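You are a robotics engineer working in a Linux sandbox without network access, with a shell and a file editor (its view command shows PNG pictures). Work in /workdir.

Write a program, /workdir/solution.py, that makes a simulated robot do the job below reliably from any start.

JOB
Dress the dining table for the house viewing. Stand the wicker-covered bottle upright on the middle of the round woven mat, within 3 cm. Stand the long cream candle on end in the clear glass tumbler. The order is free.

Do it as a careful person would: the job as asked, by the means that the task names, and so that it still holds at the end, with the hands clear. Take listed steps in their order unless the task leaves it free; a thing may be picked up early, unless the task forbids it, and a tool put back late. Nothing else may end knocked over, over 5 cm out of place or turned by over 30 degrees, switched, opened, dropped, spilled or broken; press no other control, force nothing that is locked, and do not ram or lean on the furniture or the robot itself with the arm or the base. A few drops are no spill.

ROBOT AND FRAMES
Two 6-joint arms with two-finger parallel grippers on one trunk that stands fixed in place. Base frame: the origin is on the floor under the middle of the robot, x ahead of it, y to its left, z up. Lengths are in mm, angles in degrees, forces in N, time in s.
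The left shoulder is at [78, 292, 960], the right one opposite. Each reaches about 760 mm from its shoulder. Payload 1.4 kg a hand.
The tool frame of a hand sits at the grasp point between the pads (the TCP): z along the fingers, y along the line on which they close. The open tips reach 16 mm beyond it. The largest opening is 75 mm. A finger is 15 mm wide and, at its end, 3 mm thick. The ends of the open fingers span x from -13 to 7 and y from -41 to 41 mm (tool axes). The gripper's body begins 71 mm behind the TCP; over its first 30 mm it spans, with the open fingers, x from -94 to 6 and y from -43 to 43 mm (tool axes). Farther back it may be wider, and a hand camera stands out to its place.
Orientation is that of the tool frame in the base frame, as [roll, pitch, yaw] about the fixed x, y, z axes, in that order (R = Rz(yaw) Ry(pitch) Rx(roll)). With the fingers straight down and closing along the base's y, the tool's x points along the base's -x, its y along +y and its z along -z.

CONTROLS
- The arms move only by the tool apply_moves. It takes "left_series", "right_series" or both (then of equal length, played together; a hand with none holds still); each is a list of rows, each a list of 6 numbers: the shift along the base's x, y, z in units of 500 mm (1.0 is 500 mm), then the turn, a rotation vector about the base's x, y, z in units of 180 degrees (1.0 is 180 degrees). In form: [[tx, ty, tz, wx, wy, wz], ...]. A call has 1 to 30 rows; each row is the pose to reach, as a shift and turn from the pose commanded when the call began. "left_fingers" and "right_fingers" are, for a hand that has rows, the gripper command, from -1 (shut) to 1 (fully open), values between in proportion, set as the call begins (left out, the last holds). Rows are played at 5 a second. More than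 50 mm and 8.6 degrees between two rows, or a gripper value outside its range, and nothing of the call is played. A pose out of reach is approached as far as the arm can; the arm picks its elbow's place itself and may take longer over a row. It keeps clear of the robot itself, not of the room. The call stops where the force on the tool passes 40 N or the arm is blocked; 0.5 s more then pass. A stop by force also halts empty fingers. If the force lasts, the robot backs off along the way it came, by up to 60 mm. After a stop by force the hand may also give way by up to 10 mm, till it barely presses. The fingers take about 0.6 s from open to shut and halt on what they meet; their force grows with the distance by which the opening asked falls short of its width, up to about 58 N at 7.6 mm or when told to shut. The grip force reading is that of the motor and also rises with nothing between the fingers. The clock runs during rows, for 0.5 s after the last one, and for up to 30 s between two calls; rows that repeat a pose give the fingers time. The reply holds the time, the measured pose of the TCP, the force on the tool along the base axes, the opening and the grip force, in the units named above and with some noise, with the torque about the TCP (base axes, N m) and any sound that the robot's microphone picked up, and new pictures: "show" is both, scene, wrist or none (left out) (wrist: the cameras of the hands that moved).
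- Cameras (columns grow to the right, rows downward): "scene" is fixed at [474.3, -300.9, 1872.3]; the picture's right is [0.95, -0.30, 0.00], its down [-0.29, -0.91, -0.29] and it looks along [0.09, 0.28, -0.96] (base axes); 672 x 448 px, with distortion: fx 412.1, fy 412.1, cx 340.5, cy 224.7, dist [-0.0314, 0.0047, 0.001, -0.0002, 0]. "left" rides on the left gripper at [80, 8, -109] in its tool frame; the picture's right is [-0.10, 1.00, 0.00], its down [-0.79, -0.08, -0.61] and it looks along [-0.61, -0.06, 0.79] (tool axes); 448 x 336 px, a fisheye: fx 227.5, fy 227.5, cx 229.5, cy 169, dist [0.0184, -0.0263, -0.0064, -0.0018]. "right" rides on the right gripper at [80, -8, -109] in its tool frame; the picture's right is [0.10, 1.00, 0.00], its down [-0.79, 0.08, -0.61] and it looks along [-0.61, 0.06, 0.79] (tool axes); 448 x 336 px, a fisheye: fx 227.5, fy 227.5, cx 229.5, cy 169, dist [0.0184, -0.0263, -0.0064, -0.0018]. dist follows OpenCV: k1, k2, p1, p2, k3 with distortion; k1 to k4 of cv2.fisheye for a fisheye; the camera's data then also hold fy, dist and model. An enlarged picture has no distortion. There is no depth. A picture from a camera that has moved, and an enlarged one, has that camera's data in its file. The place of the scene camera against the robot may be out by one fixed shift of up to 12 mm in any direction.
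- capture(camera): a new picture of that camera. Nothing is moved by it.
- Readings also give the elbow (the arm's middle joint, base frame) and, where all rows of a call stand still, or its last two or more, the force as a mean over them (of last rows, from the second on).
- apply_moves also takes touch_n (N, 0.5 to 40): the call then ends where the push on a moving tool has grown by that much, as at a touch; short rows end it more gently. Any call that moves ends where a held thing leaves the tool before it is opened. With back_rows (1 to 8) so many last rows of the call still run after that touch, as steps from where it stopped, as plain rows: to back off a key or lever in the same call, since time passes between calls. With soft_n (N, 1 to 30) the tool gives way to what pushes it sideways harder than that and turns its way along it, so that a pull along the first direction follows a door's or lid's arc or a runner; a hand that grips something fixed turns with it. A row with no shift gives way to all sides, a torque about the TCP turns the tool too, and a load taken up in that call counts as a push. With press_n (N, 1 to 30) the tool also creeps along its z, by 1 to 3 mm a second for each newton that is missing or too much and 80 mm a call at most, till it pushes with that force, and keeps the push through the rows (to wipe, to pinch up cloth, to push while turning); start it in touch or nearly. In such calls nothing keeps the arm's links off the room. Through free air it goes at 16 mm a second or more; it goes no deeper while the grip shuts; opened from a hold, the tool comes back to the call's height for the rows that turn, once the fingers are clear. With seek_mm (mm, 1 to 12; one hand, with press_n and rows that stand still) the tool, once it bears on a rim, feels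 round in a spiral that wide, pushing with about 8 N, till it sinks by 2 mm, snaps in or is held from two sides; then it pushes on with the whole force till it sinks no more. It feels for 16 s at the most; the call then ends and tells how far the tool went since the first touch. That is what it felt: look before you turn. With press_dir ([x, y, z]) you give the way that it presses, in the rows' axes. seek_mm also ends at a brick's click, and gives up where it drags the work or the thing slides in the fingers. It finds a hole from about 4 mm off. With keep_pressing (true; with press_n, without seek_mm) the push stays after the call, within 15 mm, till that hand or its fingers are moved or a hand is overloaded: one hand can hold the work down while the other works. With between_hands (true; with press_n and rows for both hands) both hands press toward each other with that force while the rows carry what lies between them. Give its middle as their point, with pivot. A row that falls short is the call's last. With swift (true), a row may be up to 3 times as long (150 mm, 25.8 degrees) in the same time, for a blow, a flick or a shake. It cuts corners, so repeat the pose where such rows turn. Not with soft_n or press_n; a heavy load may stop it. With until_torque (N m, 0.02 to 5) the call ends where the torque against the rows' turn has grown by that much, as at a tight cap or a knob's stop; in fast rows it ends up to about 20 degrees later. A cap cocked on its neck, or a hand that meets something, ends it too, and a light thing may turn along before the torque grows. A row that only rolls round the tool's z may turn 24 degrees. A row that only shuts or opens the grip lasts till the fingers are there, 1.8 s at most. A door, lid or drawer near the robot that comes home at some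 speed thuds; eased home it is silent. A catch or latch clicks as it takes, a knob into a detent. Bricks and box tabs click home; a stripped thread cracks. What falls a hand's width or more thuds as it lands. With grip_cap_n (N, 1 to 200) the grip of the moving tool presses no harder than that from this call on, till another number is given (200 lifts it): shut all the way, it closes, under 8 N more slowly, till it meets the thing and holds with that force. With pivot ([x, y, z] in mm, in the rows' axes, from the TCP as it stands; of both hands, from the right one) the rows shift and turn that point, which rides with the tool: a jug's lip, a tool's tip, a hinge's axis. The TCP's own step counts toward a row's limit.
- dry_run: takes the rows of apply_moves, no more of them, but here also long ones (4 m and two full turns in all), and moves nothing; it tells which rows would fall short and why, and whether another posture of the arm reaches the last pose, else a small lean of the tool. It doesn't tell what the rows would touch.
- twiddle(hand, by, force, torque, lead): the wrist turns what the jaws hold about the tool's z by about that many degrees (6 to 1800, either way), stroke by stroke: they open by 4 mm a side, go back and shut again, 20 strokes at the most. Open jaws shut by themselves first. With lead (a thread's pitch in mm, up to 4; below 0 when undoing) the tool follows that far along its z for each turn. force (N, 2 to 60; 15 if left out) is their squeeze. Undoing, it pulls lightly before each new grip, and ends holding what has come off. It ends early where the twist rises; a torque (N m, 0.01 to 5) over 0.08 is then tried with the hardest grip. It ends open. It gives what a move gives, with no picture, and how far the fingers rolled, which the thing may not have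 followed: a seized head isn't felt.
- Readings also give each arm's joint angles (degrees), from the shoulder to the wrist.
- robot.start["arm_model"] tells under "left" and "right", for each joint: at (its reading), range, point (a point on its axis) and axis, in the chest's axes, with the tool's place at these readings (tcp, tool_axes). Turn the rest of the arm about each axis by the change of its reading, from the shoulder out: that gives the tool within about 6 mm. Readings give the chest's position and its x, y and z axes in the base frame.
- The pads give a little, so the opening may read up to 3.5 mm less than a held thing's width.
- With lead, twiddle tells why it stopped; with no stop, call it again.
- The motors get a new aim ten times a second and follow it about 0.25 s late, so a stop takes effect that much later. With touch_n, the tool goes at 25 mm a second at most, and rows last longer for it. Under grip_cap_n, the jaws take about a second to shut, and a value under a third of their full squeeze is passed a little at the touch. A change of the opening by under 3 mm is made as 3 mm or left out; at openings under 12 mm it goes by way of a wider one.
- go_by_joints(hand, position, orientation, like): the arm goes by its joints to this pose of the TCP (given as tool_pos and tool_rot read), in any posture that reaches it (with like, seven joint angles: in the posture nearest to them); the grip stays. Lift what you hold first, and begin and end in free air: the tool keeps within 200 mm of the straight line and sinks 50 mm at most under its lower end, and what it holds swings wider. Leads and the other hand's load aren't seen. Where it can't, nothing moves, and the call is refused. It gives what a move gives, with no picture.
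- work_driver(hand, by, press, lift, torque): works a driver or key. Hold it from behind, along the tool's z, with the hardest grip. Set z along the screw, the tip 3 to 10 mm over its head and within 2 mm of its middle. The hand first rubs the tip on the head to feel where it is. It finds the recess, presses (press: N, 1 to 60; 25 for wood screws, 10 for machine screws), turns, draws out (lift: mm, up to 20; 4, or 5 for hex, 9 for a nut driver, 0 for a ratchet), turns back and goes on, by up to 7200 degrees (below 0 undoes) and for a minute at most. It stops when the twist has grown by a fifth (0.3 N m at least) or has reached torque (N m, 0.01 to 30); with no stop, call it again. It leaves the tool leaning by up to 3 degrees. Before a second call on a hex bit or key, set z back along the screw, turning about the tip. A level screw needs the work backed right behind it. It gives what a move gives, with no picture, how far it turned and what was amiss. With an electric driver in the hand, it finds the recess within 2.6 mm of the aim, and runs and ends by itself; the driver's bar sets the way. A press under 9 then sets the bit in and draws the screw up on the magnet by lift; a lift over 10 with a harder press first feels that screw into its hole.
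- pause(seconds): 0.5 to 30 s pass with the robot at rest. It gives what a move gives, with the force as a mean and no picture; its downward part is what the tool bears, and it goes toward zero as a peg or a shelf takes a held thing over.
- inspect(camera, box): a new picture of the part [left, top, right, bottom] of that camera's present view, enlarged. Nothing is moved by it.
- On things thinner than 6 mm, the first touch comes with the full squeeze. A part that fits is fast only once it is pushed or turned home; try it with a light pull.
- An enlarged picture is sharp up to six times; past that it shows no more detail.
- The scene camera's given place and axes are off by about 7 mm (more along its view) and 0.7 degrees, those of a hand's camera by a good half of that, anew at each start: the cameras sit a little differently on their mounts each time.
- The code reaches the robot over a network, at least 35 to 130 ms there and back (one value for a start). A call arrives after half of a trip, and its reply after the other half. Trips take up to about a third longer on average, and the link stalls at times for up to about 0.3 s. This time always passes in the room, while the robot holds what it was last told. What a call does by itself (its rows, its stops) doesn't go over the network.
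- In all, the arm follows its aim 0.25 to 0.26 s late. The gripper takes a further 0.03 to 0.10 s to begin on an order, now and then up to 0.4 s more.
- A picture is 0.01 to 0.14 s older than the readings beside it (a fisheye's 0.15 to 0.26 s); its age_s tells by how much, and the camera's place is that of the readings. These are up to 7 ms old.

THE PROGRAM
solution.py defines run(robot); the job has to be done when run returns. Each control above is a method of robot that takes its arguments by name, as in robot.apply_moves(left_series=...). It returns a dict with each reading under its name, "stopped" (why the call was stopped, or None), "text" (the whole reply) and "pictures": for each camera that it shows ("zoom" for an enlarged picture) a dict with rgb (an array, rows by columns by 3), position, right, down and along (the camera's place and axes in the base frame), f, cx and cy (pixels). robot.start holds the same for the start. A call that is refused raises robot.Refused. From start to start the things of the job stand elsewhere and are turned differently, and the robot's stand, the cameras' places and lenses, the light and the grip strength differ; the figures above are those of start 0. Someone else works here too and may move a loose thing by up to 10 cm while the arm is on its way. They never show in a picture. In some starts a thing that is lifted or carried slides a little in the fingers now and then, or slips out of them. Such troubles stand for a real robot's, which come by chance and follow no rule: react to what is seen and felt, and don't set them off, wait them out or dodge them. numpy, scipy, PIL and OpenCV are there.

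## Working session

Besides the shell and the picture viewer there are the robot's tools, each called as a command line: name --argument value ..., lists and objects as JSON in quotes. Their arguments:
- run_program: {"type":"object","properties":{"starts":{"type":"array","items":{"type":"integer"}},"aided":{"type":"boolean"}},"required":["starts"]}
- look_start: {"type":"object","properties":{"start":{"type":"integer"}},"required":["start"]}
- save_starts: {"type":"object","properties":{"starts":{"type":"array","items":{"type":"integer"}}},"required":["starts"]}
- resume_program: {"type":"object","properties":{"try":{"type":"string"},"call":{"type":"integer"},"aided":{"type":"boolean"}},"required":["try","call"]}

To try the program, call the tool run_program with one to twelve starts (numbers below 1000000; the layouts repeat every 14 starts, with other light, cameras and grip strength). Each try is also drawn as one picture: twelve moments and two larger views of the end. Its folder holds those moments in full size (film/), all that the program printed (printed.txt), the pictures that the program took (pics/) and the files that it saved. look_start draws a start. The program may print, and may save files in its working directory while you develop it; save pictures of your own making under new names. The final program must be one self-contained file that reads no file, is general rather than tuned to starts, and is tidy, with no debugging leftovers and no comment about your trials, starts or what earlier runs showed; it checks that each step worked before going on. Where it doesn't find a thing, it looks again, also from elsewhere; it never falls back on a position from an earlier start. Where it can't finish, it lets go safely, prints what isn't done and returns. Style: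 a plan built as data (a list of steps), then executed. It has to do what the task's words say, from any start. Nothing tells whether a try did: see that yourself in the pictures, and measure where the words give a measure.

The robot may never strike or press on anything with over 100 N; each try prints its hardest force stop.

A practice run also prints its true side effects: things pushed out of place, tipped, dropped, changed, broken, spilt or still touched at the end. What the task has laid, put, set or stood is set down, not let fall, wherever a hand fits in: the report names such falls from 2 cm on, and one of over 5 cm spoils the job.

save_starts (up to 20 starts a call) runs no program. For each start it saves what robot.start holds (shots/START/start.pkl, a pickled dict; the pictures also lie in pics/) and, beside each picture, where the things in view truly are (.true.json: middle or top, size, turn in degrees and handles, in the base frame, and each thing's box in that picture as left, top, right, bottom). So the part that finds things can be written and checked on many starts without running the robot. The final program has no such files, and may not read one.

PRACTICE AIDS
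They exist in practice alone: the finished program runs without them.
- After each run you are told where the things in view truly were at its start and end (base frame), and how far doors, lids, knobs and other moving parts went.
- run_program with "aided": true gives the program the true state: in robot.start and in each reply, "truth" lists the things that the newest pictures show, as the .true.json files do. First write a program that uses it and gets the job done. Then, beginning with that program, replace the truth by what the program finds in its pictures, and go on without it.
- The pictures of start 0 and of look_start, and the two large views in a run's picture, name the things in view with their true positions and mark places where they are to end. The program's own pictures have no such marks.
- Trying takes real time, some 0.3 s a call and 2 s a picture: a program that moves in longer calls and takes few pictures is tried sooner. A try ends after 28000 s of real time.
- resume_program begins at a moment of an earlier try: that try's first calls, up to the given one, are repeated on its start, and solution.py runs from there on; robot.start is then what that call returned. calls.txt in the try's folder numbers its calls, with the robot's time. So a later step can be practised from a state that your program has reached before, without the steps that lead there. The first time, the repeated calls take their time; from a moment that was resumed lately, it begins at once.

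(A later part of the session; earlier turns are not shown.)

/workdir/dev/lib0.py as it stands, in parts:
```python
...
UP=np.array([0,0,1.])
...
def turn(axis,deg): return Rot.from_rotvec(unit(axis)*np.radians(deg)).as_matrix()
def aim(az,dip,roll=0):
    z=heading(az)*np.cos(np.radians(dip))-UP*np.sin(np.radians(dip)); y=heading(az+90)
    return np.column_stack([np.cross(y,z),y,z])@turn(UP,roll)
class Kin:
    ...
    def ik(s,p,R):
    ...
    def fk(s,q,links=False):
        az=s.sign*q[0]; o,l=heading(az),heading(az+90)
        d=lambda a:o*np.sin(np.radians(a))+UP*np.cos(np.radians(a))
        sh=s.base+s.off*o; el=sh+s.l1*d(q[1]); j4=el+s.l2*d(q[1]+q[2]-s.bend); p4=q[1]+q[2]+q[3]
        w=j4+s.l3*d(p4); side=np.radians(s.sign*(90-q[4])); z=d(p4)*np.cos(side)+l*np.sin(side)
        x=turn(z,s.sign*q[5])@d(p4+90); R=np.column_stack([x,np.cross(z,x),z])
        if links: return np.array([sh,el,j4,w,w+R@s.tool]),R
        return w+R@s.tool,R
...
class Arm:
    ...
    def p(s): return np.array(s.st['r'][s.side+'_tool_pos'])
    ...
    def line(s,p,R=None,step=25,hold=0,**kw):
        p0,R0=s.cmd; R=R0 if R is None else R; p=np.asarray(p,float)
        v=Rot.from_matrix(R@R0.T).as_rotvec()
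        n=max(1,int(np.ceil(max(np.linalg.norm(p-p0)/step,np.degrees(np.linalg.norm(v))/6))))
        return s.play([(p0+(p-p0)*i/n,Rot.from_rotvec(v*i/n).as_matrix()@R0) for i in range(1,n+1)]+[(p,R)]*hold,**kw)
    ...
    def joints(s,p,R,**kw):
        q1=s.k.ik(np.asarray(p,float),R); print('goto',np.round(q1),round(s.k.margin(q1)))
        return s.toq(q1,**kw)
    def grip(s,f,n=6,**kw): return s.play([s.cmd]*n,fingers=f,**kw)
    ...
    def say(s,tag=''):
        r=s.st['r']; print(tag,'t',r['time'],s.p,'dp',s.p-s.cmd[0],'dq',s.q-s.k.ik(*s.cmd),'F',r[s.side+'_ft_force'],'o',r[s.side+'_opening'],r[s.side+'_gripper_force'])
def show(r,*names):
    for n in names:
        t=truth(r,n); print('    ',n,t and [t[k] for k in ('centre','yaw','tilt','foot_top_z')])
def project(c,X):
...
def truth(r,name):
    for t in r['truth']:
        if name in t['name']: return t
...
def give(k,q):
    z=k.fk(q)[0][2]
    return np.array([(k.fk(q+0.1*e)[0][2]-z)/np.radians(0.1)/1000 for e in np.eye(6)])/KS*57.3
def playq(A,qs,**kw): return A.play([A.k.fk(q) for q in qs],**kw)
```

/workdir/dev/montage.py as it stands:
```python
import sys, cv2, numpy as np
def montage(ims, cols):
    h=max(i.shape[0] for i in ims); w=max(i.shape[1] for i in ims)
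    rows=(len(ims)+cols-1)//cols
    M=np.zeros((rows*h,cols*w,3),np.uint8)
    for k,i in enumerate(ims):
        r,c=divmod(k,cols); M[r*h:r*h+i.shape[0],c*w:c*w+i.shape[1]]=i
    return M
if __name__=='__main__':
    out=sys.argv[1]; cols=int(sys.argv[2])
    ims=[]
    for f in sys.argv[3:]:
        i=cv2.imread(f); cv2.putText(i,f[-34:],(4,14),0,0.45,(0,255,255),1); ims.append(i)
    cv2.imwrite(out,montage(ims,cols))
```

run_program --starts '[6]' --aided true

```text
start 6: the program crashed; ended at 23 s after 9 calls; force stops 0; side effects: demijohn is still touched; demijohn/cap is still touched; picture: runs/009_start6/film.png
truly, at the start (base frame, mm): wicker demijohn middle [499.0, -340.0, 883.0], turned -90.0 degrees; round seagrass mat middle [491.0, -42.0, 759.0], turned -91.0 degrees; dinner candle middle [342.0, 303.0, 761.0], turned -131.0 degrees; tumbler middle [496.0, 371.0, 796.0], turned 25.0 degrees; green stopper middle [500.0, -340.0, 1014.0], turned -90.0 degrees; woven place mat middle [498.0, -25.0, 752.0], its own corners [[359.0, -253.0, 753.0], [636.0, -234.0, 753.0], [640.0, 196.0, 753.0], [332.0, 169.0, 753.0]], 94% lying open
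truly, at the end (base frame, mm): wicker demijohn middle [477.0, -337.0, 890.0], turned -91.0 degrees; round seagrass mat middle [491.0, -42.0, 759.0], turned -91.0 degrees; dinner candle middle [342.0, 303.0, 761.0], turned -131.0 degrees; tumbler middle [496.0, 371.0, 796.0], turned 25.0 degrees; green stopper middle [494.0, -339.0, 1020.0], turned -91.0 degrees; woven place mat middle [498.0, -25.0, 752.0], its own corners [[359.0, -253.0, 753.0], [636.0, -234.0, 753.0], [640.0, 196.0, 753.0], [332.0, 169.0, 753.0]], 94% lying open
goto [ -5. -24. 136.   2.  90.  -0.] 39
lift 13 t 12.7 z 37.8 lag 95.2 16.8 [ 0.1  3.7  3.6  9.6 -0.  -0.1] [0.4, 0.9, -13.3]
hold 10 t 15.2 z 38.1 lag 94.9 16.8 [ 0.1  3.7  3.6  9.6 -0.  -0.1] [-0.2, 0.4, -12.9]
STOPPED stopped in row 15 (right hand): the arm was blocked; the commanded pose is now the measured one
slow down 15 t 19.4 z 7.3 lag 114.4 22.5 [ 0.   3.8  2.7 16.1 -0.1 -0. ] [-0.5, -0.8, -0.3]
STOPPED stopped in row 13 (right hand): the arm was blocked; the commanded pose is now the measured one
lift 13 t 23.1 z 7.4 lag 125.9 22.5 [ 0.1  6.7  3.6 12.3 -0.1 -0.1] [-0.9, -0.6, -1.8]
Traceback (most recent call last):
  File "solution.py", line 135, in run
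    if go('up',[cmd(np.array([0,0,25+3*i])) for i in range(1,6)]): lift()
       ~~^^^^^^^^^^^^^^^^^^^^^^^^^^^^^^^^^^^^^^^^^^^^^^^^^^^^^^^^
  File "solution.py", line 125, in go
    r=playq(A,qs); c=k.fk(qs[-1])
  File "solution.py", line 110, in playq
    def playq(A,qs,**kw): return A.play([A.k.fk(q) for q in qs],**kw)
                                 ~~~~~~^^^^^^^^^^^^^^^^^^^^^^^^^^^^^^
  File "solution.py", line 63, in play
    r=s.robot.apply_moves(**a,**k); s.st['r']=r
Refused: row 1 steps farther than a row can; nothing moved
```

```bash
cd /workdir && cat > dev/e5.py <<'E'
def run(robot):
    st={'r':robot.start}; A=Arm(robot,'right',st); k=A.k
    b=np.array(truth(robot.start,'stopper')['centre']); b[2]=984
    A.line(A.p+[-30,0,140],aim(0,60))
    R=aim(-5,25)
    g=b+[3,0,0]
    r=A.joints(g-R[:,2]*90,R)
    W=12.5
    def cmd(d,w=W): 
        q=k.ik(p0+d,R0); return q+give(k,q)*w
    def go(tag,qs):
        before=A.p; t0=st['r']['time']
        r=playq(A,qs); c=k.fk(qs[-1])
        print(tag,len(qs),'dt',round(r['time']-t0,1),'moved',A.p-before,'z',round(A.p[2]-p0[2],1),'lag',round(np.linalg.norm(A.p-c[0]),1),'BLOCK' if r['stopped'] else '')
        return r['stopped']
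    def seg(a,b,n,wa=W,wb=W): 
        a=np.array(a,float);b=np.array(b,float)
        return [cmd(a+(b-a)*i/n,wa+(wb-wa)*i/n) for i in range(1,n+1)]
    H=[0,0,40]
    tests={'down15fast':lambda:seg(H,[0,0,25],2),
      'down15up10':lambda:seg(H,[0,0,25],4)+seg([0,0,25],[0,0,35],2),
      'side5':lambda:seg(H,[0,5,40],2),
      'side40hold':lambda:seg(H,[0,40,40],5)+seg([0,40,40],[0,40,40],6),
      'side-40down':lambda:seg(H,[0,-40,30],5),
      'up4':lambda:seg(H,[0,0,44],2),
      'up20hold':lambda:seg(H,[0,0,60],4)+seg([0,0,60],[0,0,60],6),
      'slowdown+unload':lambda:seg(H,[0,0,-2],18)+seg([0,0,-2],[0,0,-2],10,W,0),
      'out100':lambda:seg(H,[100,0,40],10),
      'in100':lambda:seg(H,[-100,0,40],10)}
    for name,f in tests.items():
        r=robot.capture(camera='scene')
        b=np.array(truth(r,'stopper')['centre']); b[2]=984; g=b+[3,0,0]
        A.line(g,R,step=8,hold=2); A.line(A.cmd[0]+g-A.p,step=8,hold=1)
        A.grip(-1)
        p0,R0=A.p,A.R
        s=go('  lift',seg([0,0,0],[0,0,0],8,0,W)+seg([0,0,0],H,5))
        if not s:
            s=go(name,f())
            if not s and 'unload' not in name:
                d=A.p-p0; e=np.array([0,0,0.]); d[2]=40
                qa=k.ik(*A.cmd); qb=cmd(np.array(H))
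                go('  back+down',[qa+(qb-qa)*i/10 for i in range(1,11)]+seg(H,e,8)+seg(e,e,10,W,0))
        A.grip(1); A.cmd=(A.p,A.R)
E
cat dev/lib0.py dev/e5.py > solution.py
```

```text
(no output)
```

run_program --starts '[6]' --aided true

```text
start 6: the program ran to its end; ended at 183 s after 80 calls; force stops 0; side effects: none; picture: runs/010_start6/film.png
truly, at the start (base frame, mm): wicker demijohn middle [499.0, -340.0, 883.0], turned -90.0 degrees; round seagrass mat middle [491.0, -42.0, 759.0], turned -91.0 degrees; dinner candle middle [342.0, 303.0, 761.0], turned -131.0 degrees; tumbler middle [496.0, 371.0, 796.0], turned 25.0 degrees; green stopper middle [500.0, -340.0, 1014.0], turned -90.0 degrees; woven place mat middle [498.0, -25.0, 752.0], its own corners [[359.0, -253.0, 753.0], [636.0, -234.0, 753.0], [640.0, 196.0, 753.0], [332.0, 169.0, 753.0]], 94% lying open
truly, at the end (base frame, mm): wicker demijohn middle [439.0, -323.0, 883.0], turned -85.0 degrees; round seagrass mat middle [491.0, -42.0, 759.0], turned -91.0 degrees; dinner candle middle [342.0, 303.0, 761.0], turned -131.0 degrees; tumbler middle [496.0, 371.0, 796.0], turned 25.0 degrees; green stopper middle [440.0, -323.0, 1015.0], turned -86.0 degrees; woven place mat middle [498.0, -25.0, 752.0], its own corners [[359.0, -253.0, 753.0], [636.0, -234.0, 753.0], [640.0, 196.0, 753.0], [332.0, 169.0, 753.0]], 94% lying open
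goto [ -5. -24. 136.   2.  90.  -0.] 39
  lift 13 dt 3.2 moved [-4.   0.2 38.1] z 38.1 lag 96.0 
STOPPED stopped in row 2 (right hand): the arm was blocked; the commanded pose is now the measured one
down15fast 2 dt 1.5 moved [-17.4   2.8 -37.1] z 1.0 lag 122.5 BLOCK
  lift 13 dt 3.2 moved [ 3.1 -0.9 49.1] z 49.1 lag 82.3 
down15up10 6 dt 1.8 moved [-1.1 -0.1 -5.8] z 43.3 lag 83.3 
  back+down 28 dt 6.2 moved [ -6.3   0.1 -41.4] z 1.9 lag 4.8 
  lift 13 dt 3.1 moved [-0.8 -0.8 39.9] z 39.9 lag 90.1 
side5 2 dt 1.0 moved [0.1 4.6 0.5] z 40.4 lag 89.5 
  back+down 28 dt 6.4 moved [ -1.8  -1.6 -39. ] z 1.4 lag 3.6 
  lift 13 dt 3.2 moved [ 2.3 -0.9 38.4] z 38.4 lag 90.2 
side40hold 11 dt 2.8 moved [-0.2 37.8  0.6] z 39.0 lag 88.6 
  back+down 28 dt 6.2 moved [ -0.6 -37.6 -38.7] z 0.3 lag 1.7 
  lift 13 dt 3.2 moved [ 1.1 -0.5 39.3] z 39.3 lag 89.9 
side-40down 5 dt 1.6 moved [ -2.  -38.2  -0.1] z 39.2 lag 80.8 
  back+down 28 dt 6.2 moved [  1.2  36.7 -38.7] z 0.5 lag 2.1 
  lift 13 dt 3.1 moved [ 2.1  1.3 37.9] z 37.9 lag 89.7 
up4 2 dt 1.0 moved [-1.   0.5  3.5] z 41.4 lag 90.4 
  back+down 28 dt 6.2 moved [ -1.3  -0.1 -40.7] z 0.7 lag 1.8 
  lift 13 dt 3.1 moved [ 1.9 -0.5 38.3] z 38.3 lag 89.1 
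up20hold 10 dt 2.6 moved [-0.3  0.  19.7] z 58.0 lag 89.3 
  back+down 28 dt 6.2 moved [ -2.9   0.1 -57.4] z 0.6 lag 1.5 
  lift 13 dt 3.2 moved [ 3.6  0.1 36.3] z 36.3 lag 90.8 
slowdown+unload 28 dt 6.2 moved [ -0.2   0.3 -36.5] z -0.2 lag 3.9 
  lift 13 dt 3.2 moved [ 0.4 -1.1 36. ] z 36.0 lag 91.2 
out100 10 dt 2.6 moved [97.3 -2.  11.9] z 47.9 lag 92.6 
  back+down 28 dt 6.2 moved [-98.    4.  -47.5] z 0.4 lag 1.0 
  lift 13 dt 3.2 moved [ 0.4 -1.6 35.8] z 35.8 lag 91.2 
in100 10 dt 2.6 moved [-98.3   0.7   6.9] z 42.7 lag 74.1 
  back+down 28 dt 6.2 moved [ 98.6  -2.4 -42.2] z 0.5 lag 3.4
```

```bash
cd /workdir && cat > dev/e6.py <<'E'
def run(robot):
    st={'r':robot.start}; A=Arm(robot,'right',st); k=A.k
    b=np.array(truth(robot.start,'stopper')['centre']); b[2]=984
    m=np.array(truth(robot.start,'seagrass')['centre'])
    A.line(A.p+[-30,0,140],aim(0,60))
    R=aim(-5,22)
    g=b+[1,0,0]
    r=A.joints(g-R[:,2]*90,R,show='scene')
    b=np.array(truth(r,'stopper')['centre']); b[2]=984; g=b+[1,0,0]
    A.line(g-R[:,2]*60,R)
    W=12.8
    def cmd(d,w=W,a=0): 
        q=k.ik(p0+d,turn(UP,a)@R0); return q+give(k,q)*w
    def go(tag,qs):
        before=A.p; t0=st['r']['time']
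        r=playq(A,qs,show='scene'); c=k.fk(qs[-1])
        print(tag,len(qs),'dt',round(r['time']-t0,1),'d',A.p-p0,'lag',round(np.linalg.norm(A.p-c[0]),1),'W*',(A.q-qs[-1])[1:4]/give(k,A.q)[1:4],r['right_opening']); show(r,'demi','stopper')
        return r['stopped']
    def seg(a,b,n,wa=W,wb=W,aa=0,ab=0): 
        a=np.array(a,float);b=np.array(b,float)
        return [cmd(a+(b-a)*t,wa+(wb-wa)*t,aa+(ab-aa)*t) for t in (1-np.cos(np.pi*np.arange(1,n+1)/n))/2]
    H=np.array([0,0,42.])
    A.line(g,R,step=8,hold=2); A.line(A.cmd[0]+g-A.p,step=8,hold=1)
    A.grip(-1); A.say('grip')
    p0,R0=A.p,A.R
    if go('lift',seg([0,0,0],[0,0,0],10,0,W)+seg([0,0,0],H,8)): return
    d=m-b; d[2]=0
    if go('carry',seg(H,H+d,26,W,W,0,33)): return
    e=d+[0,0,10]
    if go('down',seg(H+d,e,14,W,W,33,33)+seg(e,e,14,W,0,33,33)): return
    r=A.grip(1,show='scene');show(r,'demi','stopper')
    A.line(A.p-A.R[:,2]*90,step=12)
E
cat dev/lib0.py dev/e6.py > solution.py
```

```text
(no output)
```

run_program --starts '[0,11,5]' --aided true

```text
start 0: the program crashed; ended at 12 s after 6 calls; force stops 0; side effects: demijohn is still touched; picture: runs/011_start0/film.png
truly, at the start (base frame, mm): wicker demijohn middle [649.0, -340.0, 883.0], turned -90.0 degrees; round seagrass mat middle [607.0, -44.0, 759.0], turned -90.0 degrees; dinner candle middle [643.0, 356.0, 761.0], turned 73.0 degrees; tumbler middle [515.0, 302.0, 796.0], turned 102.0 degrees; green stopper middle [650.0, -340.0, 1014.0], turned -90.0 degrees
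truly, at the end (base frame, mm): wicker demijohn middle [811.0, -297.0, 883.0], turned -139.0 degrees; round seagrass mat middle [607.0, -44.0, 759.0], turned -90.0 degrees; dinner candle middle [643.0, 356.0, 761.0], turned 73.0 degrees; tumbler middle [515.0, 302.0, 796.0], turned 102.0 degrees; green stopper middle [812.0, -298.0, 1014.0], turned -139.0 degrees; woven place mat middle [631.0, -11.0, 753.0], its own corners [[483.0, -226.0, 753.0], [788.0, -226.0, 753.0], [769.0, 205.0, 753.0], [463.0, 187.0, 753.0]], 97% lying open; woven place mat middle [1118.0, -287.0, 752.0], its own corners [[891.0, -130.0, 753.0], [905.0, -454.0, 753.0], [1337.0, -439.0, 753.0], [1323.0, -115.0, 754.0]], 100% lying open
goto [ -3.   9. 111.  -8.  92.   1.] 64
grip t 12.1 [ 713.8 -304.5  918.2] dp [  40.7   18.8 -175.4] dq [  1.6  40.  -47.9  29.9   0.1   2.6] F [-4.5, 1.4, 5.3] o 0.0 44.4
Traceback (most recent call last):
  File "solution.py", line 136, in run
    if go('lift',seg([0,0,0],[0,0,0],10,0,W)+seg([0,0,0],H,8)): return
                                             ~~~^^^^^^^^^^^^^
  File "solution.py", line 131, in seg
    return [cmd(a+(b-a)*t,wa+(wb-wa)*t,aa+(ab-aa)*t) for t in (1-np.cos(np.pi*np.arange(1,n+1)/n))/2]
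            ~~~^^^^^^^^^^^^^^^^^^^^^^^^^^^^^^^^^^^^^
  File "solution.py", line 123, in cmd
    q=k.ik(p0+d,turn(UP,a)@R0); return q+give(k,q)*w
                                         ~~~~^^^^^
  File "solution.py", line 108, in give
    z=k.fk(q)[0][2]
      ~~~~^^^
  File "solution.py", line 34, in fk
    az=s.sign*q[0]; o,l=heading(az),heading(az+90)
              ~^^^
TypeError: 'NoneType' object is not subscriptable

start 11: the program ran to its end; ended at 16 s after 7 calls; force stops 0; side effects: demijohn is still touched; demijohn/cap is still touched; picture: runs/011_start11/film.png
truly, at the start (base frame, mm): wicker demijohn middle [599.0, -340.0, 883.0], turned -90.0 degrees; round seagrass mat middle [591.0, -42.0, 759.0], turned -91.0 degrees; dinner candle middle [474.0, 343.0, 761.0], turned -1.0 degrees; tumbler middle [504.0, 460.0, 796.0], turned -6.0 degrees; green stopper middle [600.0, -340.0, 1014.0], turned -90.0 degrees; padded stool middle [165.0, -625.0, 331.0], turned -98.0 degrees
truly, at the end (base frame, mm): wicker demijohn middle [567.0, -337.0, 891.0], turned -91.0 degrees; round seagrass mat middle [591.0, -42.0, 759.0], turned -91.0 degrees; dinner candle middle [474.0, 343.0, 761.0], turned -1.0 degrees; tumbler middle [504.0, 460.0, 796.0], turned -6.0 degrees; green stopper middle [586.0, -340.0, 1021.0], turned -91.0 degrees; woven place mat middle [598.0, -25.0, 752.0], its own corners [[459.0, -253.0, 753.0], [736.0, -234.0, 753.0], [740.0, 196.0, 753.0], [432.0, 169.0, 753.0]], 94% lying open
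goto [ -4.  -2. 123.  -9.  91.   0.] 52
grip t 11.4 [ 604.9 -344.6  991.2] dp [-0.1 -3.3  5.2] dq [ 0.  -0.6  0.6 -1.1  0.8 -1.8] F [-4.6, 0.6, -0.4] o 36.5 54.2
STOPPED stopped in row 18 (right hand): the arm was blocked; the commanded pose is now the measured one
lift 18 dt 4.7 d [-16.4   1.1   5.5] lag 152.2 W* [-15.9 -16.3 -23.7] 36.0
     demi [[567.0, -337.0, 891.0], -91.0, 8, [746.0, 1035.0]]
     stopper [[586.0, -339.0, 1021.0], -91.0, 8, [1004.0, 1038.0]]

start 5: the program ran to its end; ended at 32 s after 11 calls; force stops 0; side effects: none; picture: runs/011_start5/film.png
truly, at the start (base frame, mm): wicker demijohn middle [549.0, -340.0, 883.0], turned -90.0 degrees; round seagrass mat middle [541.0, -42.0, 759.0], turned -91.0 degrees; dinner candle middle [554.0, 273.0, 761.0], turned 10.0 degrees; tumbler middle [500.0, 385.0, 796.0], turned -145.0 degrees; green stopper middle [550.0, -340.0, 1014.0], turned -90.0 degrees; woven place mat middle [548.0, -25.0, 752.0], its own corners [[409.0, -253.0, 753.0], [686.0, -234.0, 753.0], [690.0, 196.0, 753.0], [382.0, 169.0, 753.0]], 94% lying open
truly, at the end (base frame, mm): wicker demijohn middle [532.0, -47.0, 895.0], turned -52.0 degrees; round seagrass mat middle [542.0, -44.0, 759.0], turned -91.0 degrees; dinner candle middle [554.0, 273.0, 761.0], turned 10.0 degrees; tumbler middle [500.0, 385.0, 796.0], turned -145.0 degrees; green stopper middle [533.0, -47.0, 1028.0], turned -53.0 degrees; woven place mat middle [548.0, -25.0, 752.0], its own corners [[405.0, -253.0, 753.0], [691.0, -236.0, 753.0], [690.0, 196.0, 753.0], [382.0, 170.0, 753.0]], 97% lying open
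goto [ -4. -13. 133.  -8.  91.   0.] 42
grip t 10.9 [ 552.3 -339.6  986.7] dp [-1.6  0.7 -0.2] dq [ 0.  -0.3  0.4  0.1 -0.1 -0.4] F [-1.7, 1.0, 1.2] o 38.2 55.6
lift 18 dt 4.2 d [-2.5 -0.2 39.8] lag 106.9 W* [-12.5 -11.8 -15.2] 38.2
     demi [[542.0, -340.0, 919.0], -90.0, 2, [783.0, 1055.0]]
     stopper [[547.0, -340.0, 1050.0], -90.0, 2, [1035.0, 1065.0]]
carry 26 dt 5.8 d [-13.6 292.7  55.5] lag 100.8 W* [ -7.7 -11.1 -16.5] 37.4
     demi [[530.0, -49.0, 926.0], -54.0, 1, [791.0, 1060.0]]
     stopper [[531.0, -51.0, 1061.0], -53.0, 4, [1046.0, 1076.0]]
down 28 dt 6.2 d [-10.  297.1  20.5] lag 10.6 W* [ 3.3  0.  -0.4] 37.4
     demi [[533.0, -47.0, 895.0], -52.0, 0, [762.0, 1029.0]]
     stopper [[535.0, -47.0, 1030.0], -52.0, 3, [1015.0, 1045.0]]
     demi [[532.0, -47.0, 895.0], -52.0, 0, [762.0, 1028.0]]
     stopper [[533.0, -47.0, 1028.0], -53.0, 0, [1014.0, 1042.0]]
```

```bash
cd /workdir && cat runs/011_start0/calls.txt; cat runs/011_start0/printed.txt | head -3; ls runs/011_start0/film; python3 - <<'E'
import cv2,glob,sys
sys.path.insert(0,'dev')
from montage import montage
f=sorted(glob.glob('runs/011_start0/film/*.png'))
ims=[cv2.imread(x) for x in f]
ims=[i[int(i.shape[0]*.5):,int(i.shape[1]*.2):int(i.shape[1]*.85)] for i in ims[::2]]
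cv2.imwrite('dev/m1.png',montage(ims,3))
E
```

```text
1 1.0 s apply_moves
2 4.7 s apply_moves
3 5.8 s apply_moves
4 8.4 s apply_moves
5 9.8 s apply_moves
6 12.1 s apply_moves
goto [ -3.   9. 111.  -8.  92.   1.] 64
grip t 12.1 [ 713.8 -304.5  918.2] dp [  40.7   18.8 -175.4] dq [  1.6  40.  -47.9  29.9   0.1   2.6] F [-4.5, 1.4, 5.3] o 0.0 44.4
Traceback (most recent call last):
00_0s.png
01_0s.png
02_5s.png
03_5s.png
04_5s.png
05_5s.png
06_10s.png
07_10s.png
08_10s.png
09_10s.png
10_12s.png
11_12s.png
```

View /workdir/dev/m1.png

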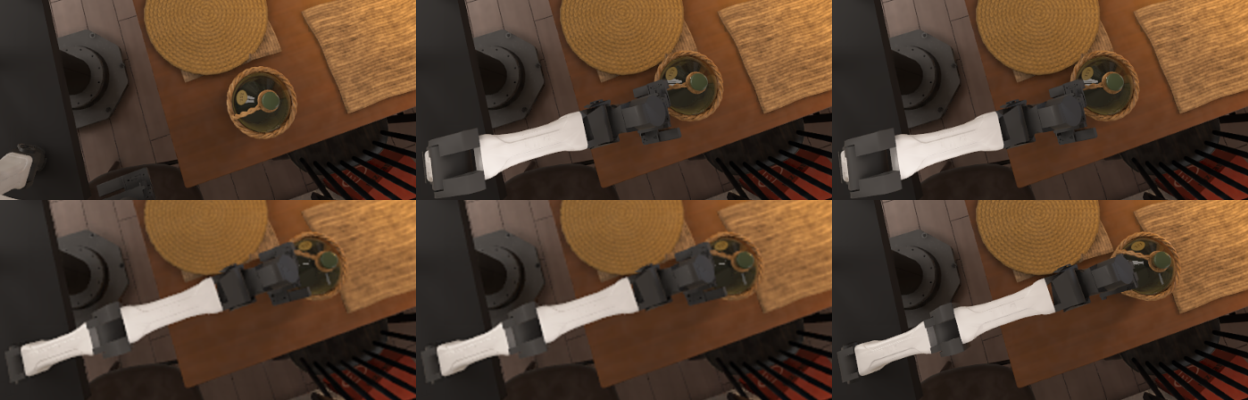

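```bash
cd /workdir && cat > dev/e5.py <<'E'
def run(robot):
    st={'r':robot.start}; A=Arm(robot,'right',st); k=A.k; L=Arm(robot,'left',st)
    r=L.line(L.p+[-30,0,140],aim(0,60)); print(r['text'][:200]); print([x for x in r if not x.startswith(('left','right'))]); L.say()
    b=np.array(truth(robot.start,'stopper')['centre']); b[2]=984
    A.line(A.p+[-30,0,100],aim(0,60))
    R=aim(-5,22)
    g=b+[1,0,0]
    r=A.joints(g-R[:,2]*90,R)
    W=12.8
    def cmd(d,w=W): 
        q=k.ik(p0+d,R0); return q+give(k,q)*w
    def go(tag,qs,**kw):
        before=A.p; t0=st['r']['time']
        r=playq(A,qs,**kw); c=k.fk(qs[-1])
        print(tag,len(qs),'dt',round(r['time']-t0,1),'z',round(A.p[2]-p0[2],1),'lag',round(np.linalg.norm(A.p-c[0]),1),r['right_ft_force'],'BLOCK' if r['stopped'] else '')
        return r['stopped']
    def seg(a,b,n,wa=W,wb=W): 
        a=np.array([0,0,a],float);b=np.array([0,0,b],float)
        return [cmd(a+(b-a)*i/n,wa+(wb-wa)*i/n) for i in range(1,n+1)]
    full=lambda:seg(0,0,8,0,W)+seg(0,40,5)
    tests={'plain':lambda:go('plain',full()),
      'two':lambda:go('half',seg(0,0,8,0,W*.6)) or go('rest',seg(0,0,4,W*.6,W)+seg(0,40,5)),
      'trick':lambda:go('trick',seg(0,0,8,0,W)+seg(0,45,5)+seg(45,45,2)+seg(45,28,3)),
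      'touch':lambda:go('touch',full(),touch_n=40),
      'soft':lambda:go('soft',full(),soft_n=30),
      'swift':lambda:go('swift',full(),swift=True),
      'hold':lambda:go('hold',full()+seg(40,40,4)),
      }
    for name,f in tests.items():
        r=robot.capture(camera='scene')
        b=np.array(truth(r,'stopper')['centre']); b[2]=984; g=b+[1,0,0]
        A.line(g,R,step=8,hold=2); A.line(A.cmd[0]+g-A.p,step=8,hold=1)
        A.grip(-1)
        p0,R0=A.p,A.R
        if not f():
            qa=k.ik(*A.cmd); qb=cmd(np.array([0,0,30]))
            go('  down',[qa+(qb-qa)*i/3 for i in range(1,4)]+seg(30,0,8)+seg(0,0,10,W,0))
        A.grip(1); A.cmd=(A.p,A.R)
E
cat dev/lib0.py dev/e5.py > solution.py
```

```text
(no output)
```

run_program --starts '[11]' --aided true

```text
start 11: the program ran to its end; ended at 97 s after 46 calls; force stops 0; side effects: none; picture: runs/012_start11/film.png
truly, at the start (base frame, mm): wicker demijohn middle [599.0, -340.0, 883.0], turned -90.0 degrees; round seagrass mat middle [591.0, -42.0, 759.0], turned -91.0 degrees; dinner candle middle [474.0, 343.0, 761.0], turned -1.0 degrees; tumbler middle [504.0, 460.0, 796.0], turned -6.0 degrees; green stopper middle [600.0, -340.0, 1014.0], turned -90.0 degrees; padded stool middle [165.0, -625.0, 331.0], turned -98.0 degrees
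truly, at the end (base frame, mm): wicker demijohn middle [420.0, -319.0, 883.0], turned -93.0 degrees; round seagrass mat middle [591.0, -42.0, 759.0], turned -91.0 degrees; dinner candle middle [474.0, 343.0, 761.0], turned -1.0 degrees; tumbler middle [504.0, 460.0, 796.0], turned -6.0 degrees; green stopper middle [421.0, -319.0, 1016.0], turned 19.0 degrees
time: 1.0
left_tool_pos: [310.0, 236.9, 1049.5]
left_tool_rot: [-179.4, 4.7, 179.9]
left_ft_force: [0.9, 1.4, -2.0]
left_ft_torque: [-0.06, -0.03, -0.03]
left_opening: 75.0
left_gripper_force: 0.0
lef
['stopped', 'text', 'time', 'chest position', 'chest axes', 'truth', 'pictures']
 t 1.0 [ 310.   236.9 1049.5] dp [  26.    -1.  -122.3] dq [-6.7 12.9 17.5 -6.3 -9.  -4.4] F [0.9, 1.4, -2.0] o 75.0 0.0
goto [ -4.  -2. 123.  -9.  91.   0.] 52
STOPPED stopped in row 13 (right hand): the arm was blocked (hand on something outside); the commanded pose is now the measured one
plain 13 dt 3.8 z 5.9 lag 149.5 [-2.3, -0.5, -4.4] BLOCK
STOPPED stopped in row 8 (right hand): the arm was blocked (hand on something outside); the commanded pose is now the measured one
half 8 dt 2.7 z 0.0 lag 64.0 [-1.0, 1.0, -0.8] BLOCK
STOPPED stopped in row 18 (right hand): the arm was blocked (hand on something outside); the commanded pose is now the measured one
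trick 18 dt 4.7 z 5.0 lag 131.1 [-0.4, 0.7, -0.8] BLOCK
STOPPED stopped in row 13 (right hand): the arm was blocked (hand on something outside); the commanded pose is now the measured one
touch 13 dt 7.9 z 2.3 lag 140.1 [-2.1, 1.4, -0.3] BLOCK
STOPPED stopped in row 13 (right hand): the arm was blocked (hand on something outside); the commanded pose is now the measured one
soft 13 dt 3.8 z 6.5 lag 132.2 [0.2, 0.8, -4.0] BLOCK
swift 13 dt 3.3 z 49.3 lag 82.2 [0.7, 0.1, -13.9] 
  down 21 dt 4.9 z 0.9 lag 2.8 [-3.0, -1.7, 5.5] 
STOPPED stopped in row 15 (right hand): the held thing left the tool; the commanded pose is now the measured one
hold 17 dt 3.3 z 129.6 lag 1.3 [-1.2, -0.6, 0.3] BLOCK
```

```bash
cd /workdir && cat > dev/v.py <<'E'
import json, cv2, numpy as np, sys
sys.path.insert(0,'/workdir/dev')
from montage import montage
def load(path):
    c=json.load(open(path.replace('.png','.json')))
    c={k:(np.array(v) if isinstance(v,list) else v) for k,v in c.items()}
    c['rgb']=cv2.imread(path)[:,:,::-1].copy(); return c
E
python3 - <<'E'
import sys; sys.path.insert(0,'/workdir/dev')
from v import *; from lib0 import *
out=[]
for f,p,rot,ax in (('008',[560.8,123.5,956.7],[89.6,-0.1,60.3],0),('003',[559.7,116.5,966.5],[-43.4,89.6,-73.4],1)):
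    c=load(f'runs/004_start5/pics/{f}_zoom.png')
    R=Rot.from_euler('xyz',rot,degrees=True).as_matrix()
    zs,xs=np.meshgrid(np.arange(-250,50,0.4),np.arange(-120,120,0.4))
    X=np.array(p)+zs[...,None]*R[:,2]+xs[...,None]*R[:,ax]
    uv=project(c,X).astype(np.float32)
    im=cv2.remap(c['rgb'],uv[...,0],uv[...,1],cv2.INTER_CUBIC)
    im=np.clip((im/255.)**0.6*255,0,255).astype(np.uint8)[:,:,::-1].copy()
    for z in range(-240,50,20): 
        cv2.line(im,(int((z+250)/.4),0),(int((z+250)/.4),600),(255,255,0),1); cv2.putText(im,str(z),(int((z+250)/.4),12),0,.35,(255,255,255))
    for x in range(-100,120,20): 
        cv2.line(im,(0,int((x+120)/.4)),(750,int((x+120)/.4)),(255,255,0),1); cv2.putText(im,str(x),(2,int((x+120)/.4)),0,.35,(255,255,255))
    out.append(im)
cv2.imwrite('dev/m1.png',montage(out,2))
E
```

```text
(no output)
```

View /workdir/dev/m1.png

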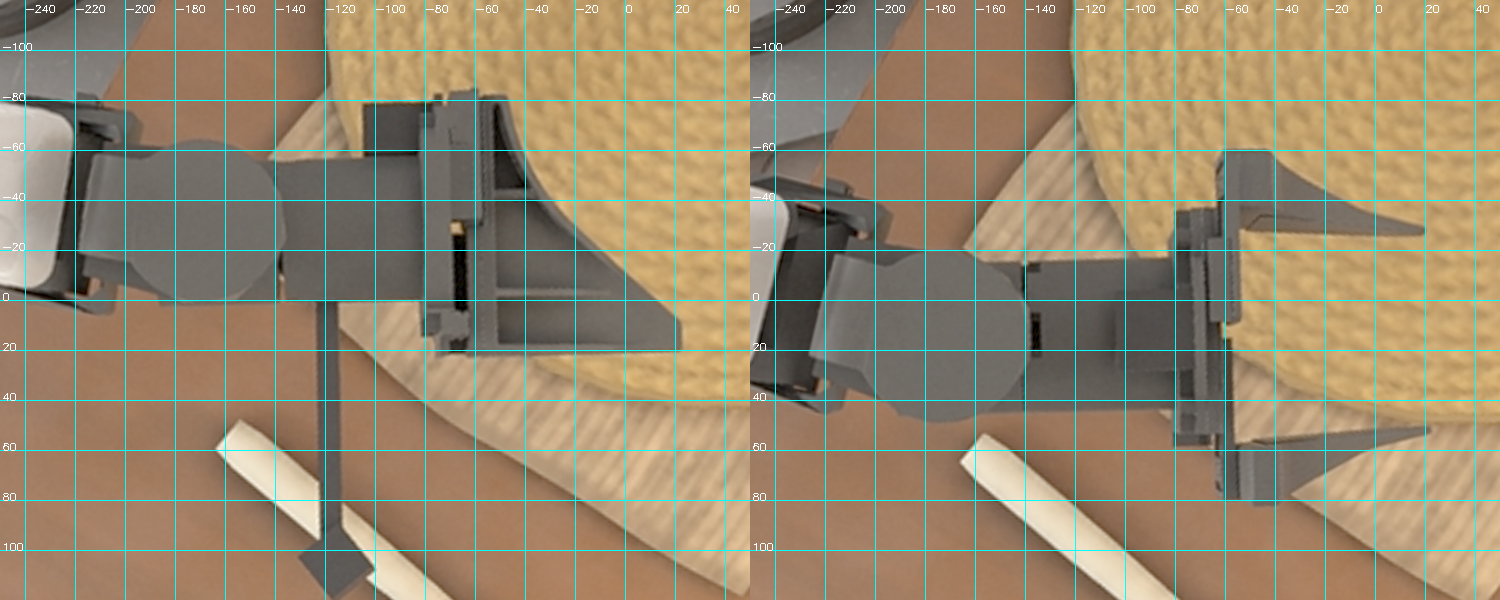

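```bash
cd /workdir && cat > dev/e7.py <<'E'
def run(robot):
    st={'r':robot.start}; A=Arm(robot,'right',st); k=A.k
    b=np.array(truth(robot.start,'stopper')['centre']); b[2]=984; home=b.copy()
    m=np.array(truth(robot.start,'seagrass')['centre'])
    A.line([A.p[0]-40,A.p[1],1010],aim(0,60))
    W=13.0
    def cmd(d,w=W,a=0): 
        q=k.ik(p0+d,turn(UP,a)@R0); return q+give(k,q)*w
    def seg(a,b,n,wa=W,wb=W,aa=0,ab=0): 
        a=np.array(a,float);b=np.array(b,float)
        return [cmd(a+(b-a)*t,wa+(wb-wa)*t,aa+(ab-aa)*t) for t in np.arange(1,n+1)/n]
    az=lambda p:np.degrees(np.arctan2(p[1]+300,p[0]-60))
    for it in range(6):
        r=robot.capture(camera='scene')
        b=np.array(truth(r,'stopper')['centre']); b[2]-=30
        R=aim(az(b),10); g=b-R[:,2]*1
        A.line(g-R[:,2]*70,R); 
        b=np.array(truth(st['r'],'stopper')['centre']); b[2]-=30; g=b-R[:,2]*1
        A.line(g-R[:,2]*50,R); 
        A.line(g,R,step=8,hold=2); A.line(A.cmd[0]+g-A.p,step=8,hold=1)
        A.grip(-1); A.say('grip'); t0=truth(st['r'],'stopper'),truth(st['r'],'demi')
        p0,R0=A.p,A.R
        on=np.linalg.norm((b-m)[:2])<100
        tgt=home if on else m
        d=tgt-b; d[2]=0; a=az(tgt)-az(b); H=np.array([0,0,28. if on else 40.]); e=d+[0,0,-14 if on else 10]
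        qs=seg([0,0,0],[0,0,0],5,0,W)+seg([0,0,0],H,3)+seg(H,H+d,12,W,W,0,a)+seg(H+d,e,4,W,W,a,a)+seg(e,e,5,W,0,a,a)
        kw={'touch_n':40} if it%2 else {}
        r=playq(A,qs+qs[-1:],**kw); A.say('moved')
        A.grip(1); show(st['r'],'demi','stopper','seagrass')
        if r['stopped']: A.cmd=(A.p,A.R)
        A.line(A.p-A.R[:,2]*70,step=12)
E
cat dev/lib0.py dev/e7.py > solution.py
```

```text
(no output)
```

run_program --starts '[5,11]' --aided true

```text
start 5: the program ran to its end; ended at 161 s after 55 calls; force stops 0; side effects: none; picture: runs/013_start5/film.png
truly, at the start (base frame, mm): wicker demijohn middle [549.0, -340.0, 883.0], turned -90.0 degrees; round seagrass mat middle [541.0, -42.0, 759.0], turned -91.0 degrees; dinner candle middle [554.0, 273.0, 761.0], turned 10.0 degrees; tumbler middle [500.0, 385.0, 796.0], turned -145.0 degrees; green stopper middle [550.0, -340.0, 1014.0], turned -90.0 degrees; woven place mat middle [548.0, -25.0, 752.0], its own corners [[409.0, -253.0, 753.0], [686.0, -234.0, 753.0], [690.0, 196.0, 753.0], [382.0, 169.0, 753.0]], 94% lying open
truly, at the end (base frame, mm): wicker demijohn middle [535.0, -46.0, 895.0], turned -53.0 degrees; round seagrass mat middle [541.0, -39.0, 759.0], turned -91.0 degrees; dinner candle middle [554.0, 273.0, 761.0], turned 10.0 degrees; tumbler middle [500.0, 385.0, 796.0], turned -145.0 degrees; green stopper middle [535.0, -45.0, 1027.0], turned -53.0 degrees; woven place mat middle [548.0, -25.0, 752.0], its own corners [[405.0, -254.0, 753.0], [691.0, -236.0, 753.0], [691.0, 197.0, 753.0], [381.0, 171.0, 753.0]], 98% lying open
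, 3.8] o 38.6 54.8
     demi [[528.0, -43.0, 895.0], -53.0, 0, [762.0, 1028.0]]
     stopper [[528.0, -42.0, 1027.0], -53.0, 0, [1012.0, 1041.0]]
     seagrass [[539.0, -42.0, 759.0], -91.0, 0, [756.0, 762.0]]
grip t 28.1 [ 528.8  -41.8 1000.9] dp [-1.3 -2.7  1.6] dq [-0.2 -0.6  0.7 -0.5 -0.2 -0.2] F [-4.2, -1.2, -0.8] o 37.4 55.3
moved t 53.1 [ 547.4 -337.6  986.6] dp [-3.4  2.2 -0.3] dq [ 0.3 -0.8  0.5  0.8  0.3 -0.4] F [-4.6, 0.1, 3.6] o 37.4 55.5
     demi [[544.0, -336.0, 883.0], -86.0, 0, [750.0, 1016.0]]
     stopper [[545.0, -336.0, 1014.0], -86.0, 0, [1000.0, 1028.0]]
     seagrass [[539.0, -41.0, 759.0], -91.0, 0, [756.0, 762.0]]
grip t 64.2 [ 546.5 -335.5  988.4] dp [-1.7  0.3  1.5] dq [-0.  -0.5  0.3  0.1 -0.2 -0.5] F [-2.5, -0.1, 0.9] o 38.6 55.5
moved t 70.8 [ 541.9  -41.4 1003.8] dp [-0.6  0.1  5.4] dq [ 0.1 -0.8 -1.   2.1  0.1 -0.1] F [-0.9, 0.0, 0.4] o 38.2 54.4
     demi [[536.0, -41.0, 895.0], -54.0, 0, [762.0, 1028.0]]
     stopper [[537.0, -40.0, 1027.0], -54.0, 0, [1012.0, 1041.0]]
     seagrass [[540.0, -40.0, 759.0], -91.0, 0, [756.0, 762.0]]
grip t 81.7 [537.2 -41.7 999.3] dp [-1.9 -3.   2.9] dq [-0.1 -0.9  0.7  0.1  0.1 -1.1] F [-1.8, -1.2, -0.3] o 36.7 55.1
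moved t 106.9 [ 545.5 -340.   985.4] dp [-4.7  1.7  0.1] dq [ 0.2 -1.3  0.3  1.9 -0.  -0.5] F [-5.1, 2.1, 3.5] o 36.7 54.6
     demi [[543.0, -337.0, 883.0], -87.0, 0, [750.0, 1016.0]]
     stopper [[544.0, -336.0, 1014.0], -87.0, 0, [1000.0, 1028.0]]
     seagrass [[540.0, -39.0, 759.0], -91.0, 0, [756.0, 762.0]]
grip t 117.7 [ 543.8 -335.5  985.1] dp [-3.5 -0.4 -0.2] dq [-0.1 -0.8  0.7  0.2 -0.3 -0.5] F [-4.4, 0.7, 0.3] o 37.8 54.9
STOPPED stopped in row 11 (right hand): the held thing left the tool; the commanded pose is now the measured one
moved t 120.9 [ 549.9 -279.1 1131.2] dp [0. 0. 0.] dq [ 0.  -0.   0.  -0.   0.1  0. ] F [0.3, -0.6, 0.5] o 0.0 41.7
     demi [[533.0, -337.0, 883.0], -85.0, 0, [750.0, 1016.0]]
     stopper [[534.0, -337.0, 1014.0], -85.0, 0, [1000.0, 1028.0]]
     seagrass [[540.0, -39.0, 759.0], -91.0, 0, [756.0, 762.0]]
grip t 132.8 [ 534.6 -336.1  987.1] dp [-1.9  1.9  0.1] dq [ 0.3 -0.4  0.6 -0.3  0.3  0. ] F [-3.1, 0.5, 0.2] o 38.2 55.3
moved t 157.6 [ 541.3  -40.2 1002. ] dp [-0.3  0.9  4.9] dq [ 0.1 -0.5 -0.5  0.7  0.2  0.4] F [-5.3, -2.6, 1.2] o 38.2 53.7
     demi [[535.0, -46.0, 895.0], -53.0, 0, [762.0, 1028.0]]
     stopper [[535.0, -45.0, 1027.0], -53.0, 0, [1013.0, 1041.0]]
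     seagrass [[541.0, -39.0, 759.0], -91.0, 0, [756.0, 762.0]]

start 11: the program crashed; ended at 123 s after 53 calls; force stops 1, the hardest at 40 N; side effects: demijohn is still touched; picture: runs/013_start11/film.png
truly, at the start (base frame, mm): wicker demijohn middle [599.0, -340.0, 883.0], turned -90.0 degrees; round seagrass mat middle [591.0, -42.0, 759.0], turned -91.0 degrees; dinner candle middle [474.0, 343.0, 761.0], turned -1.0 degrees; tumbler middle [504.0, 460.0, 796.0], turned -6.0 degrees; green stopper middle [600.0, -340.0, 1014.0], turned -90.0 degrees; padded stool middle [165.0, -625.0, 331.0], turned -98.0 degrees
truly, at the end (base frame, mm): wicker demijohn middle [560.0, -16.0, 902.0], turned -130.0 degrees; round seagrass mat middle [605.0, -32.0, 759.0], turned -91.0 degrees; dinner candle middle [474.0, 343.0, 761.0], turned -1.0 degrees; tumbler middle [504.0, 460.0, 796.0], turned -6.0 degrees; green stopper middle [576.0, -12.0, 1032.0], turned -130.0 degrees; woven place mat middle [602.0, -30.0, 752.0], its own corners [[457.0, -262.0, 753.0], [756.0, -237.0, 753.0], [743.0, 195.0, 753.0], [433.0, 171.0, 753.0]], 100% lying open
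26.0], -69.0, 0, [1012.0, 1040.0]]
     seagrass [[597.0, -33.0, 759.0], -90.0, 0, [756.0, 762.0]]
grip t 51.3 [ 593.   -69.  1006.7] dp [ 1.8 -0.4 15.4] dq [ 0.  -0.9 -0.  -1.6  0.1 -1.9] F [-3.2, -1.6, 2.3] o 37.6 53.7
moved t 58.0 [ 599.9 -336.8  996.4] dp [-1.1  0.2  3.7] dq [ 0.2 -0.8 -0.5  1.8  0.5 -0.4] F [-3.2, -0.2, 3.0] o 37.3 51.6
     demi [[597.0, -331.0, 883.0], -100.0, 0, [750.0, 1016.0]]
     stopper [[598.0, -331.0, 1014.0], -100.0, 0, [1000.0, 1028.0]]
     seagrass [[600.0, -31.0, 759.0], -90.0, 0, [756.0, 762.0]]
grip t 69.7 [ 599.8 -331.8  995.6] dp [ 1.6 -2.5 18.2] dq [ 0.  -1.3 -0.3 -0.8  0.3 -1.8] F [-5.1, 0.4, 2.4] o 36.9 53.3
moved t 95.8 [ 591.5  -45.8 1009.6] dp [-1.3 -3.   4. ] dq [-0.1 -0.9  0.1  1.1  0.2 -0.7] F [-4.5, -2.0, 2.4] o 36.7 52.7
     demi [[584.0, -49.0, 895.0], -81.0, 0, [762.0, 1028.0]]
     stopper [[585.0, -49.0, 1026.0], -81.0, 0, [1012.0, 1040.0]]
     seagrass [[602.0, -31.0, 759.0], -90.0, 0, [756.0, 762.0]]
grip t 107.3 [ 586.9  -46.8 1002.7] dp [ 1.   2.4 11.9] dq [ 0.2 -0.5  0.1 -1.8 -0.4 -1.5] F [-2.2, -1.0, -0.5] o 40.5 53.5
STOPPED stopped in row 11 (right hand): the held thing left the tool; the commanded pose is now the measured one
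moved t 110.0 [ 593.2 -107.1 1160.5] dp [0. 0. 0.] dq [-0.  -0.   0.  -0.1  0.   0. ] F [-0.9, 0.0, 1.3] o 0.0 37.4
     demi [[541.0, -48.0, 895.0], -104.0, 0, [762.0, 1028.0]]
     stopper [[541.0, -48.0, 1026.0], -104.0, 0, [1012.0, 1040.0]]
     seagrass [[601.0, -31.0, 759.0], -90.0, 0, [756.0, 762.0]]
grip t 123.2 [ 541.9  -39.2 1014.7] dp [-1.4 12.5 30.5] dq [ 0.7 -1.6 -0.5 -3.1 -1.5  0.9] F [-4.0, -0.7, 3.9] o 0.0 41.3
Traceback (most recent call last):
  File "solution.py", line 138, in run
    r=playq(A,qs+qs[-1:],**kw); A.say('moved')
  File "solution.py", line 110, in playq
    def playq(A,qs,**kw): return A.play([A.k.fk(q) for q in qs],**kw)
                                 ~~~~~~^^^^^^^^^^^^^^^^^^^^^^^^^^^^^^
  File "solution.py", line 63, in play
    r=s.robot.apply_moves(**a,**k); s.st['r']=r
Refused: row 1 steps farther than a row can; nothing moved
```

```bash
cd /workdir && head -12 runs/013_start11/printed.txt | cut -c1-170; grep -n STOPPED runs/013_start11/printed.txt; tail -6 runs/013_start11/calls.txt;  head -3 runs/013_start5/printed.txt | cut -c1-170
```

```text
grip t 11.0 [ 602.  -341.9  994.6] dp [-0.4 -2.8 14.7] dq [-0.1 -1.4  0.2 -0.7  0.3 -1.4] F [-7.0, 0.8, 2.1] o 37.7 53.2
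moved t 17.7 [ 592.3  -43.9 1008.8] dp [-0.7  0.   4.2] dq [-0.1 -0.6 -1.   2.5 -0.7 -0.8] F [0.0, 0.2, 3.0] o 37.5 51.8
     demi [[587.0, -42.0, 895.0], -67.0, 0, [762.0, 1028.0]]
     stopper [[588.0, -41.0, 1027.0], -67.0, 0, [1013.0, 1041.0]]
     seagrass [[592.0, -41.0, 759.0], -91.0, 0, [756.0, 762.0]]
STOPPED stopped in row 2 (right hand): the force on the tool passed its limit at 40 N (the readings are from after the stop); the commanded pose is now the measured one
grip t 29.1 [ 587.3  -41.6 1009.2] dp [0.  0.3 1.6] dq [ 0.1 -0.1  0.2 -0.8 -0.1 -0.9] F [0.5, 0.5, 1.6] o 37.6 54.0
STOPPED stopped in row 11 (right hand): the held thing left the tool; the commanded pose is now the measured one
moved t 38.6 [ 587.2  -86.3 1153.9] dp [0. 0. 0.] dq [-0.  -0.  -0.1  0.1 -0.  -0. ] F [0.4, 0.4, -0.4] o 0.0 41.9
     demi [[591.0, -72.0, 895.0], -69.0, 0, [762.0, 1028.0]]
     stopper [[592.0, -72.0, 1026.0], -69.0, 0, [1012.0, 1040.0]]
     seagrass [[597.0, -33.0, 759.0], -90.0, 0, [756.0, 762.0]]
6:STOPPED stopped in row 2 (right hand): the force on the tool passed its limit at 40 N (the readings are from after the stop); the commanded pose is now the measured one
8:STOPPED stopped in row 11 (right hand): the held thing left the tool; the commanded pose is now the measured one
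24:STOPPED stopped in row 11 (right hand): the held thing left the tool; the commanded pose is now the measured one
47 114.2 s capture
48 116.2 s apply_moves
49 117.1 s apply_moves
50 119.5 s apply_moves
51 120.8 s apply_moves
52 123.2 s apply_moves
grip t 10.5 [ 550.9 -339.   988.4] dp [-1.6  0.7  0.8] dq [-0.  -0.3  0.5 -0.4 -0.2 -0.3] F [-4.1, 0.5, 0.8] o 38.6 55.6
moved t 17.0 [ 540.1  -40.3 1008.8] dp [-1.8  0.7 10.4] dq [-0.  -1.3 -0.3  1.  -0.6 -0.1] F [-1.5, -0.6, 3.8] o 38.6 54.8
     demi [[528.0, -43.0, 895.0], -53.0, 0, [762.0, 1028.0]]
```

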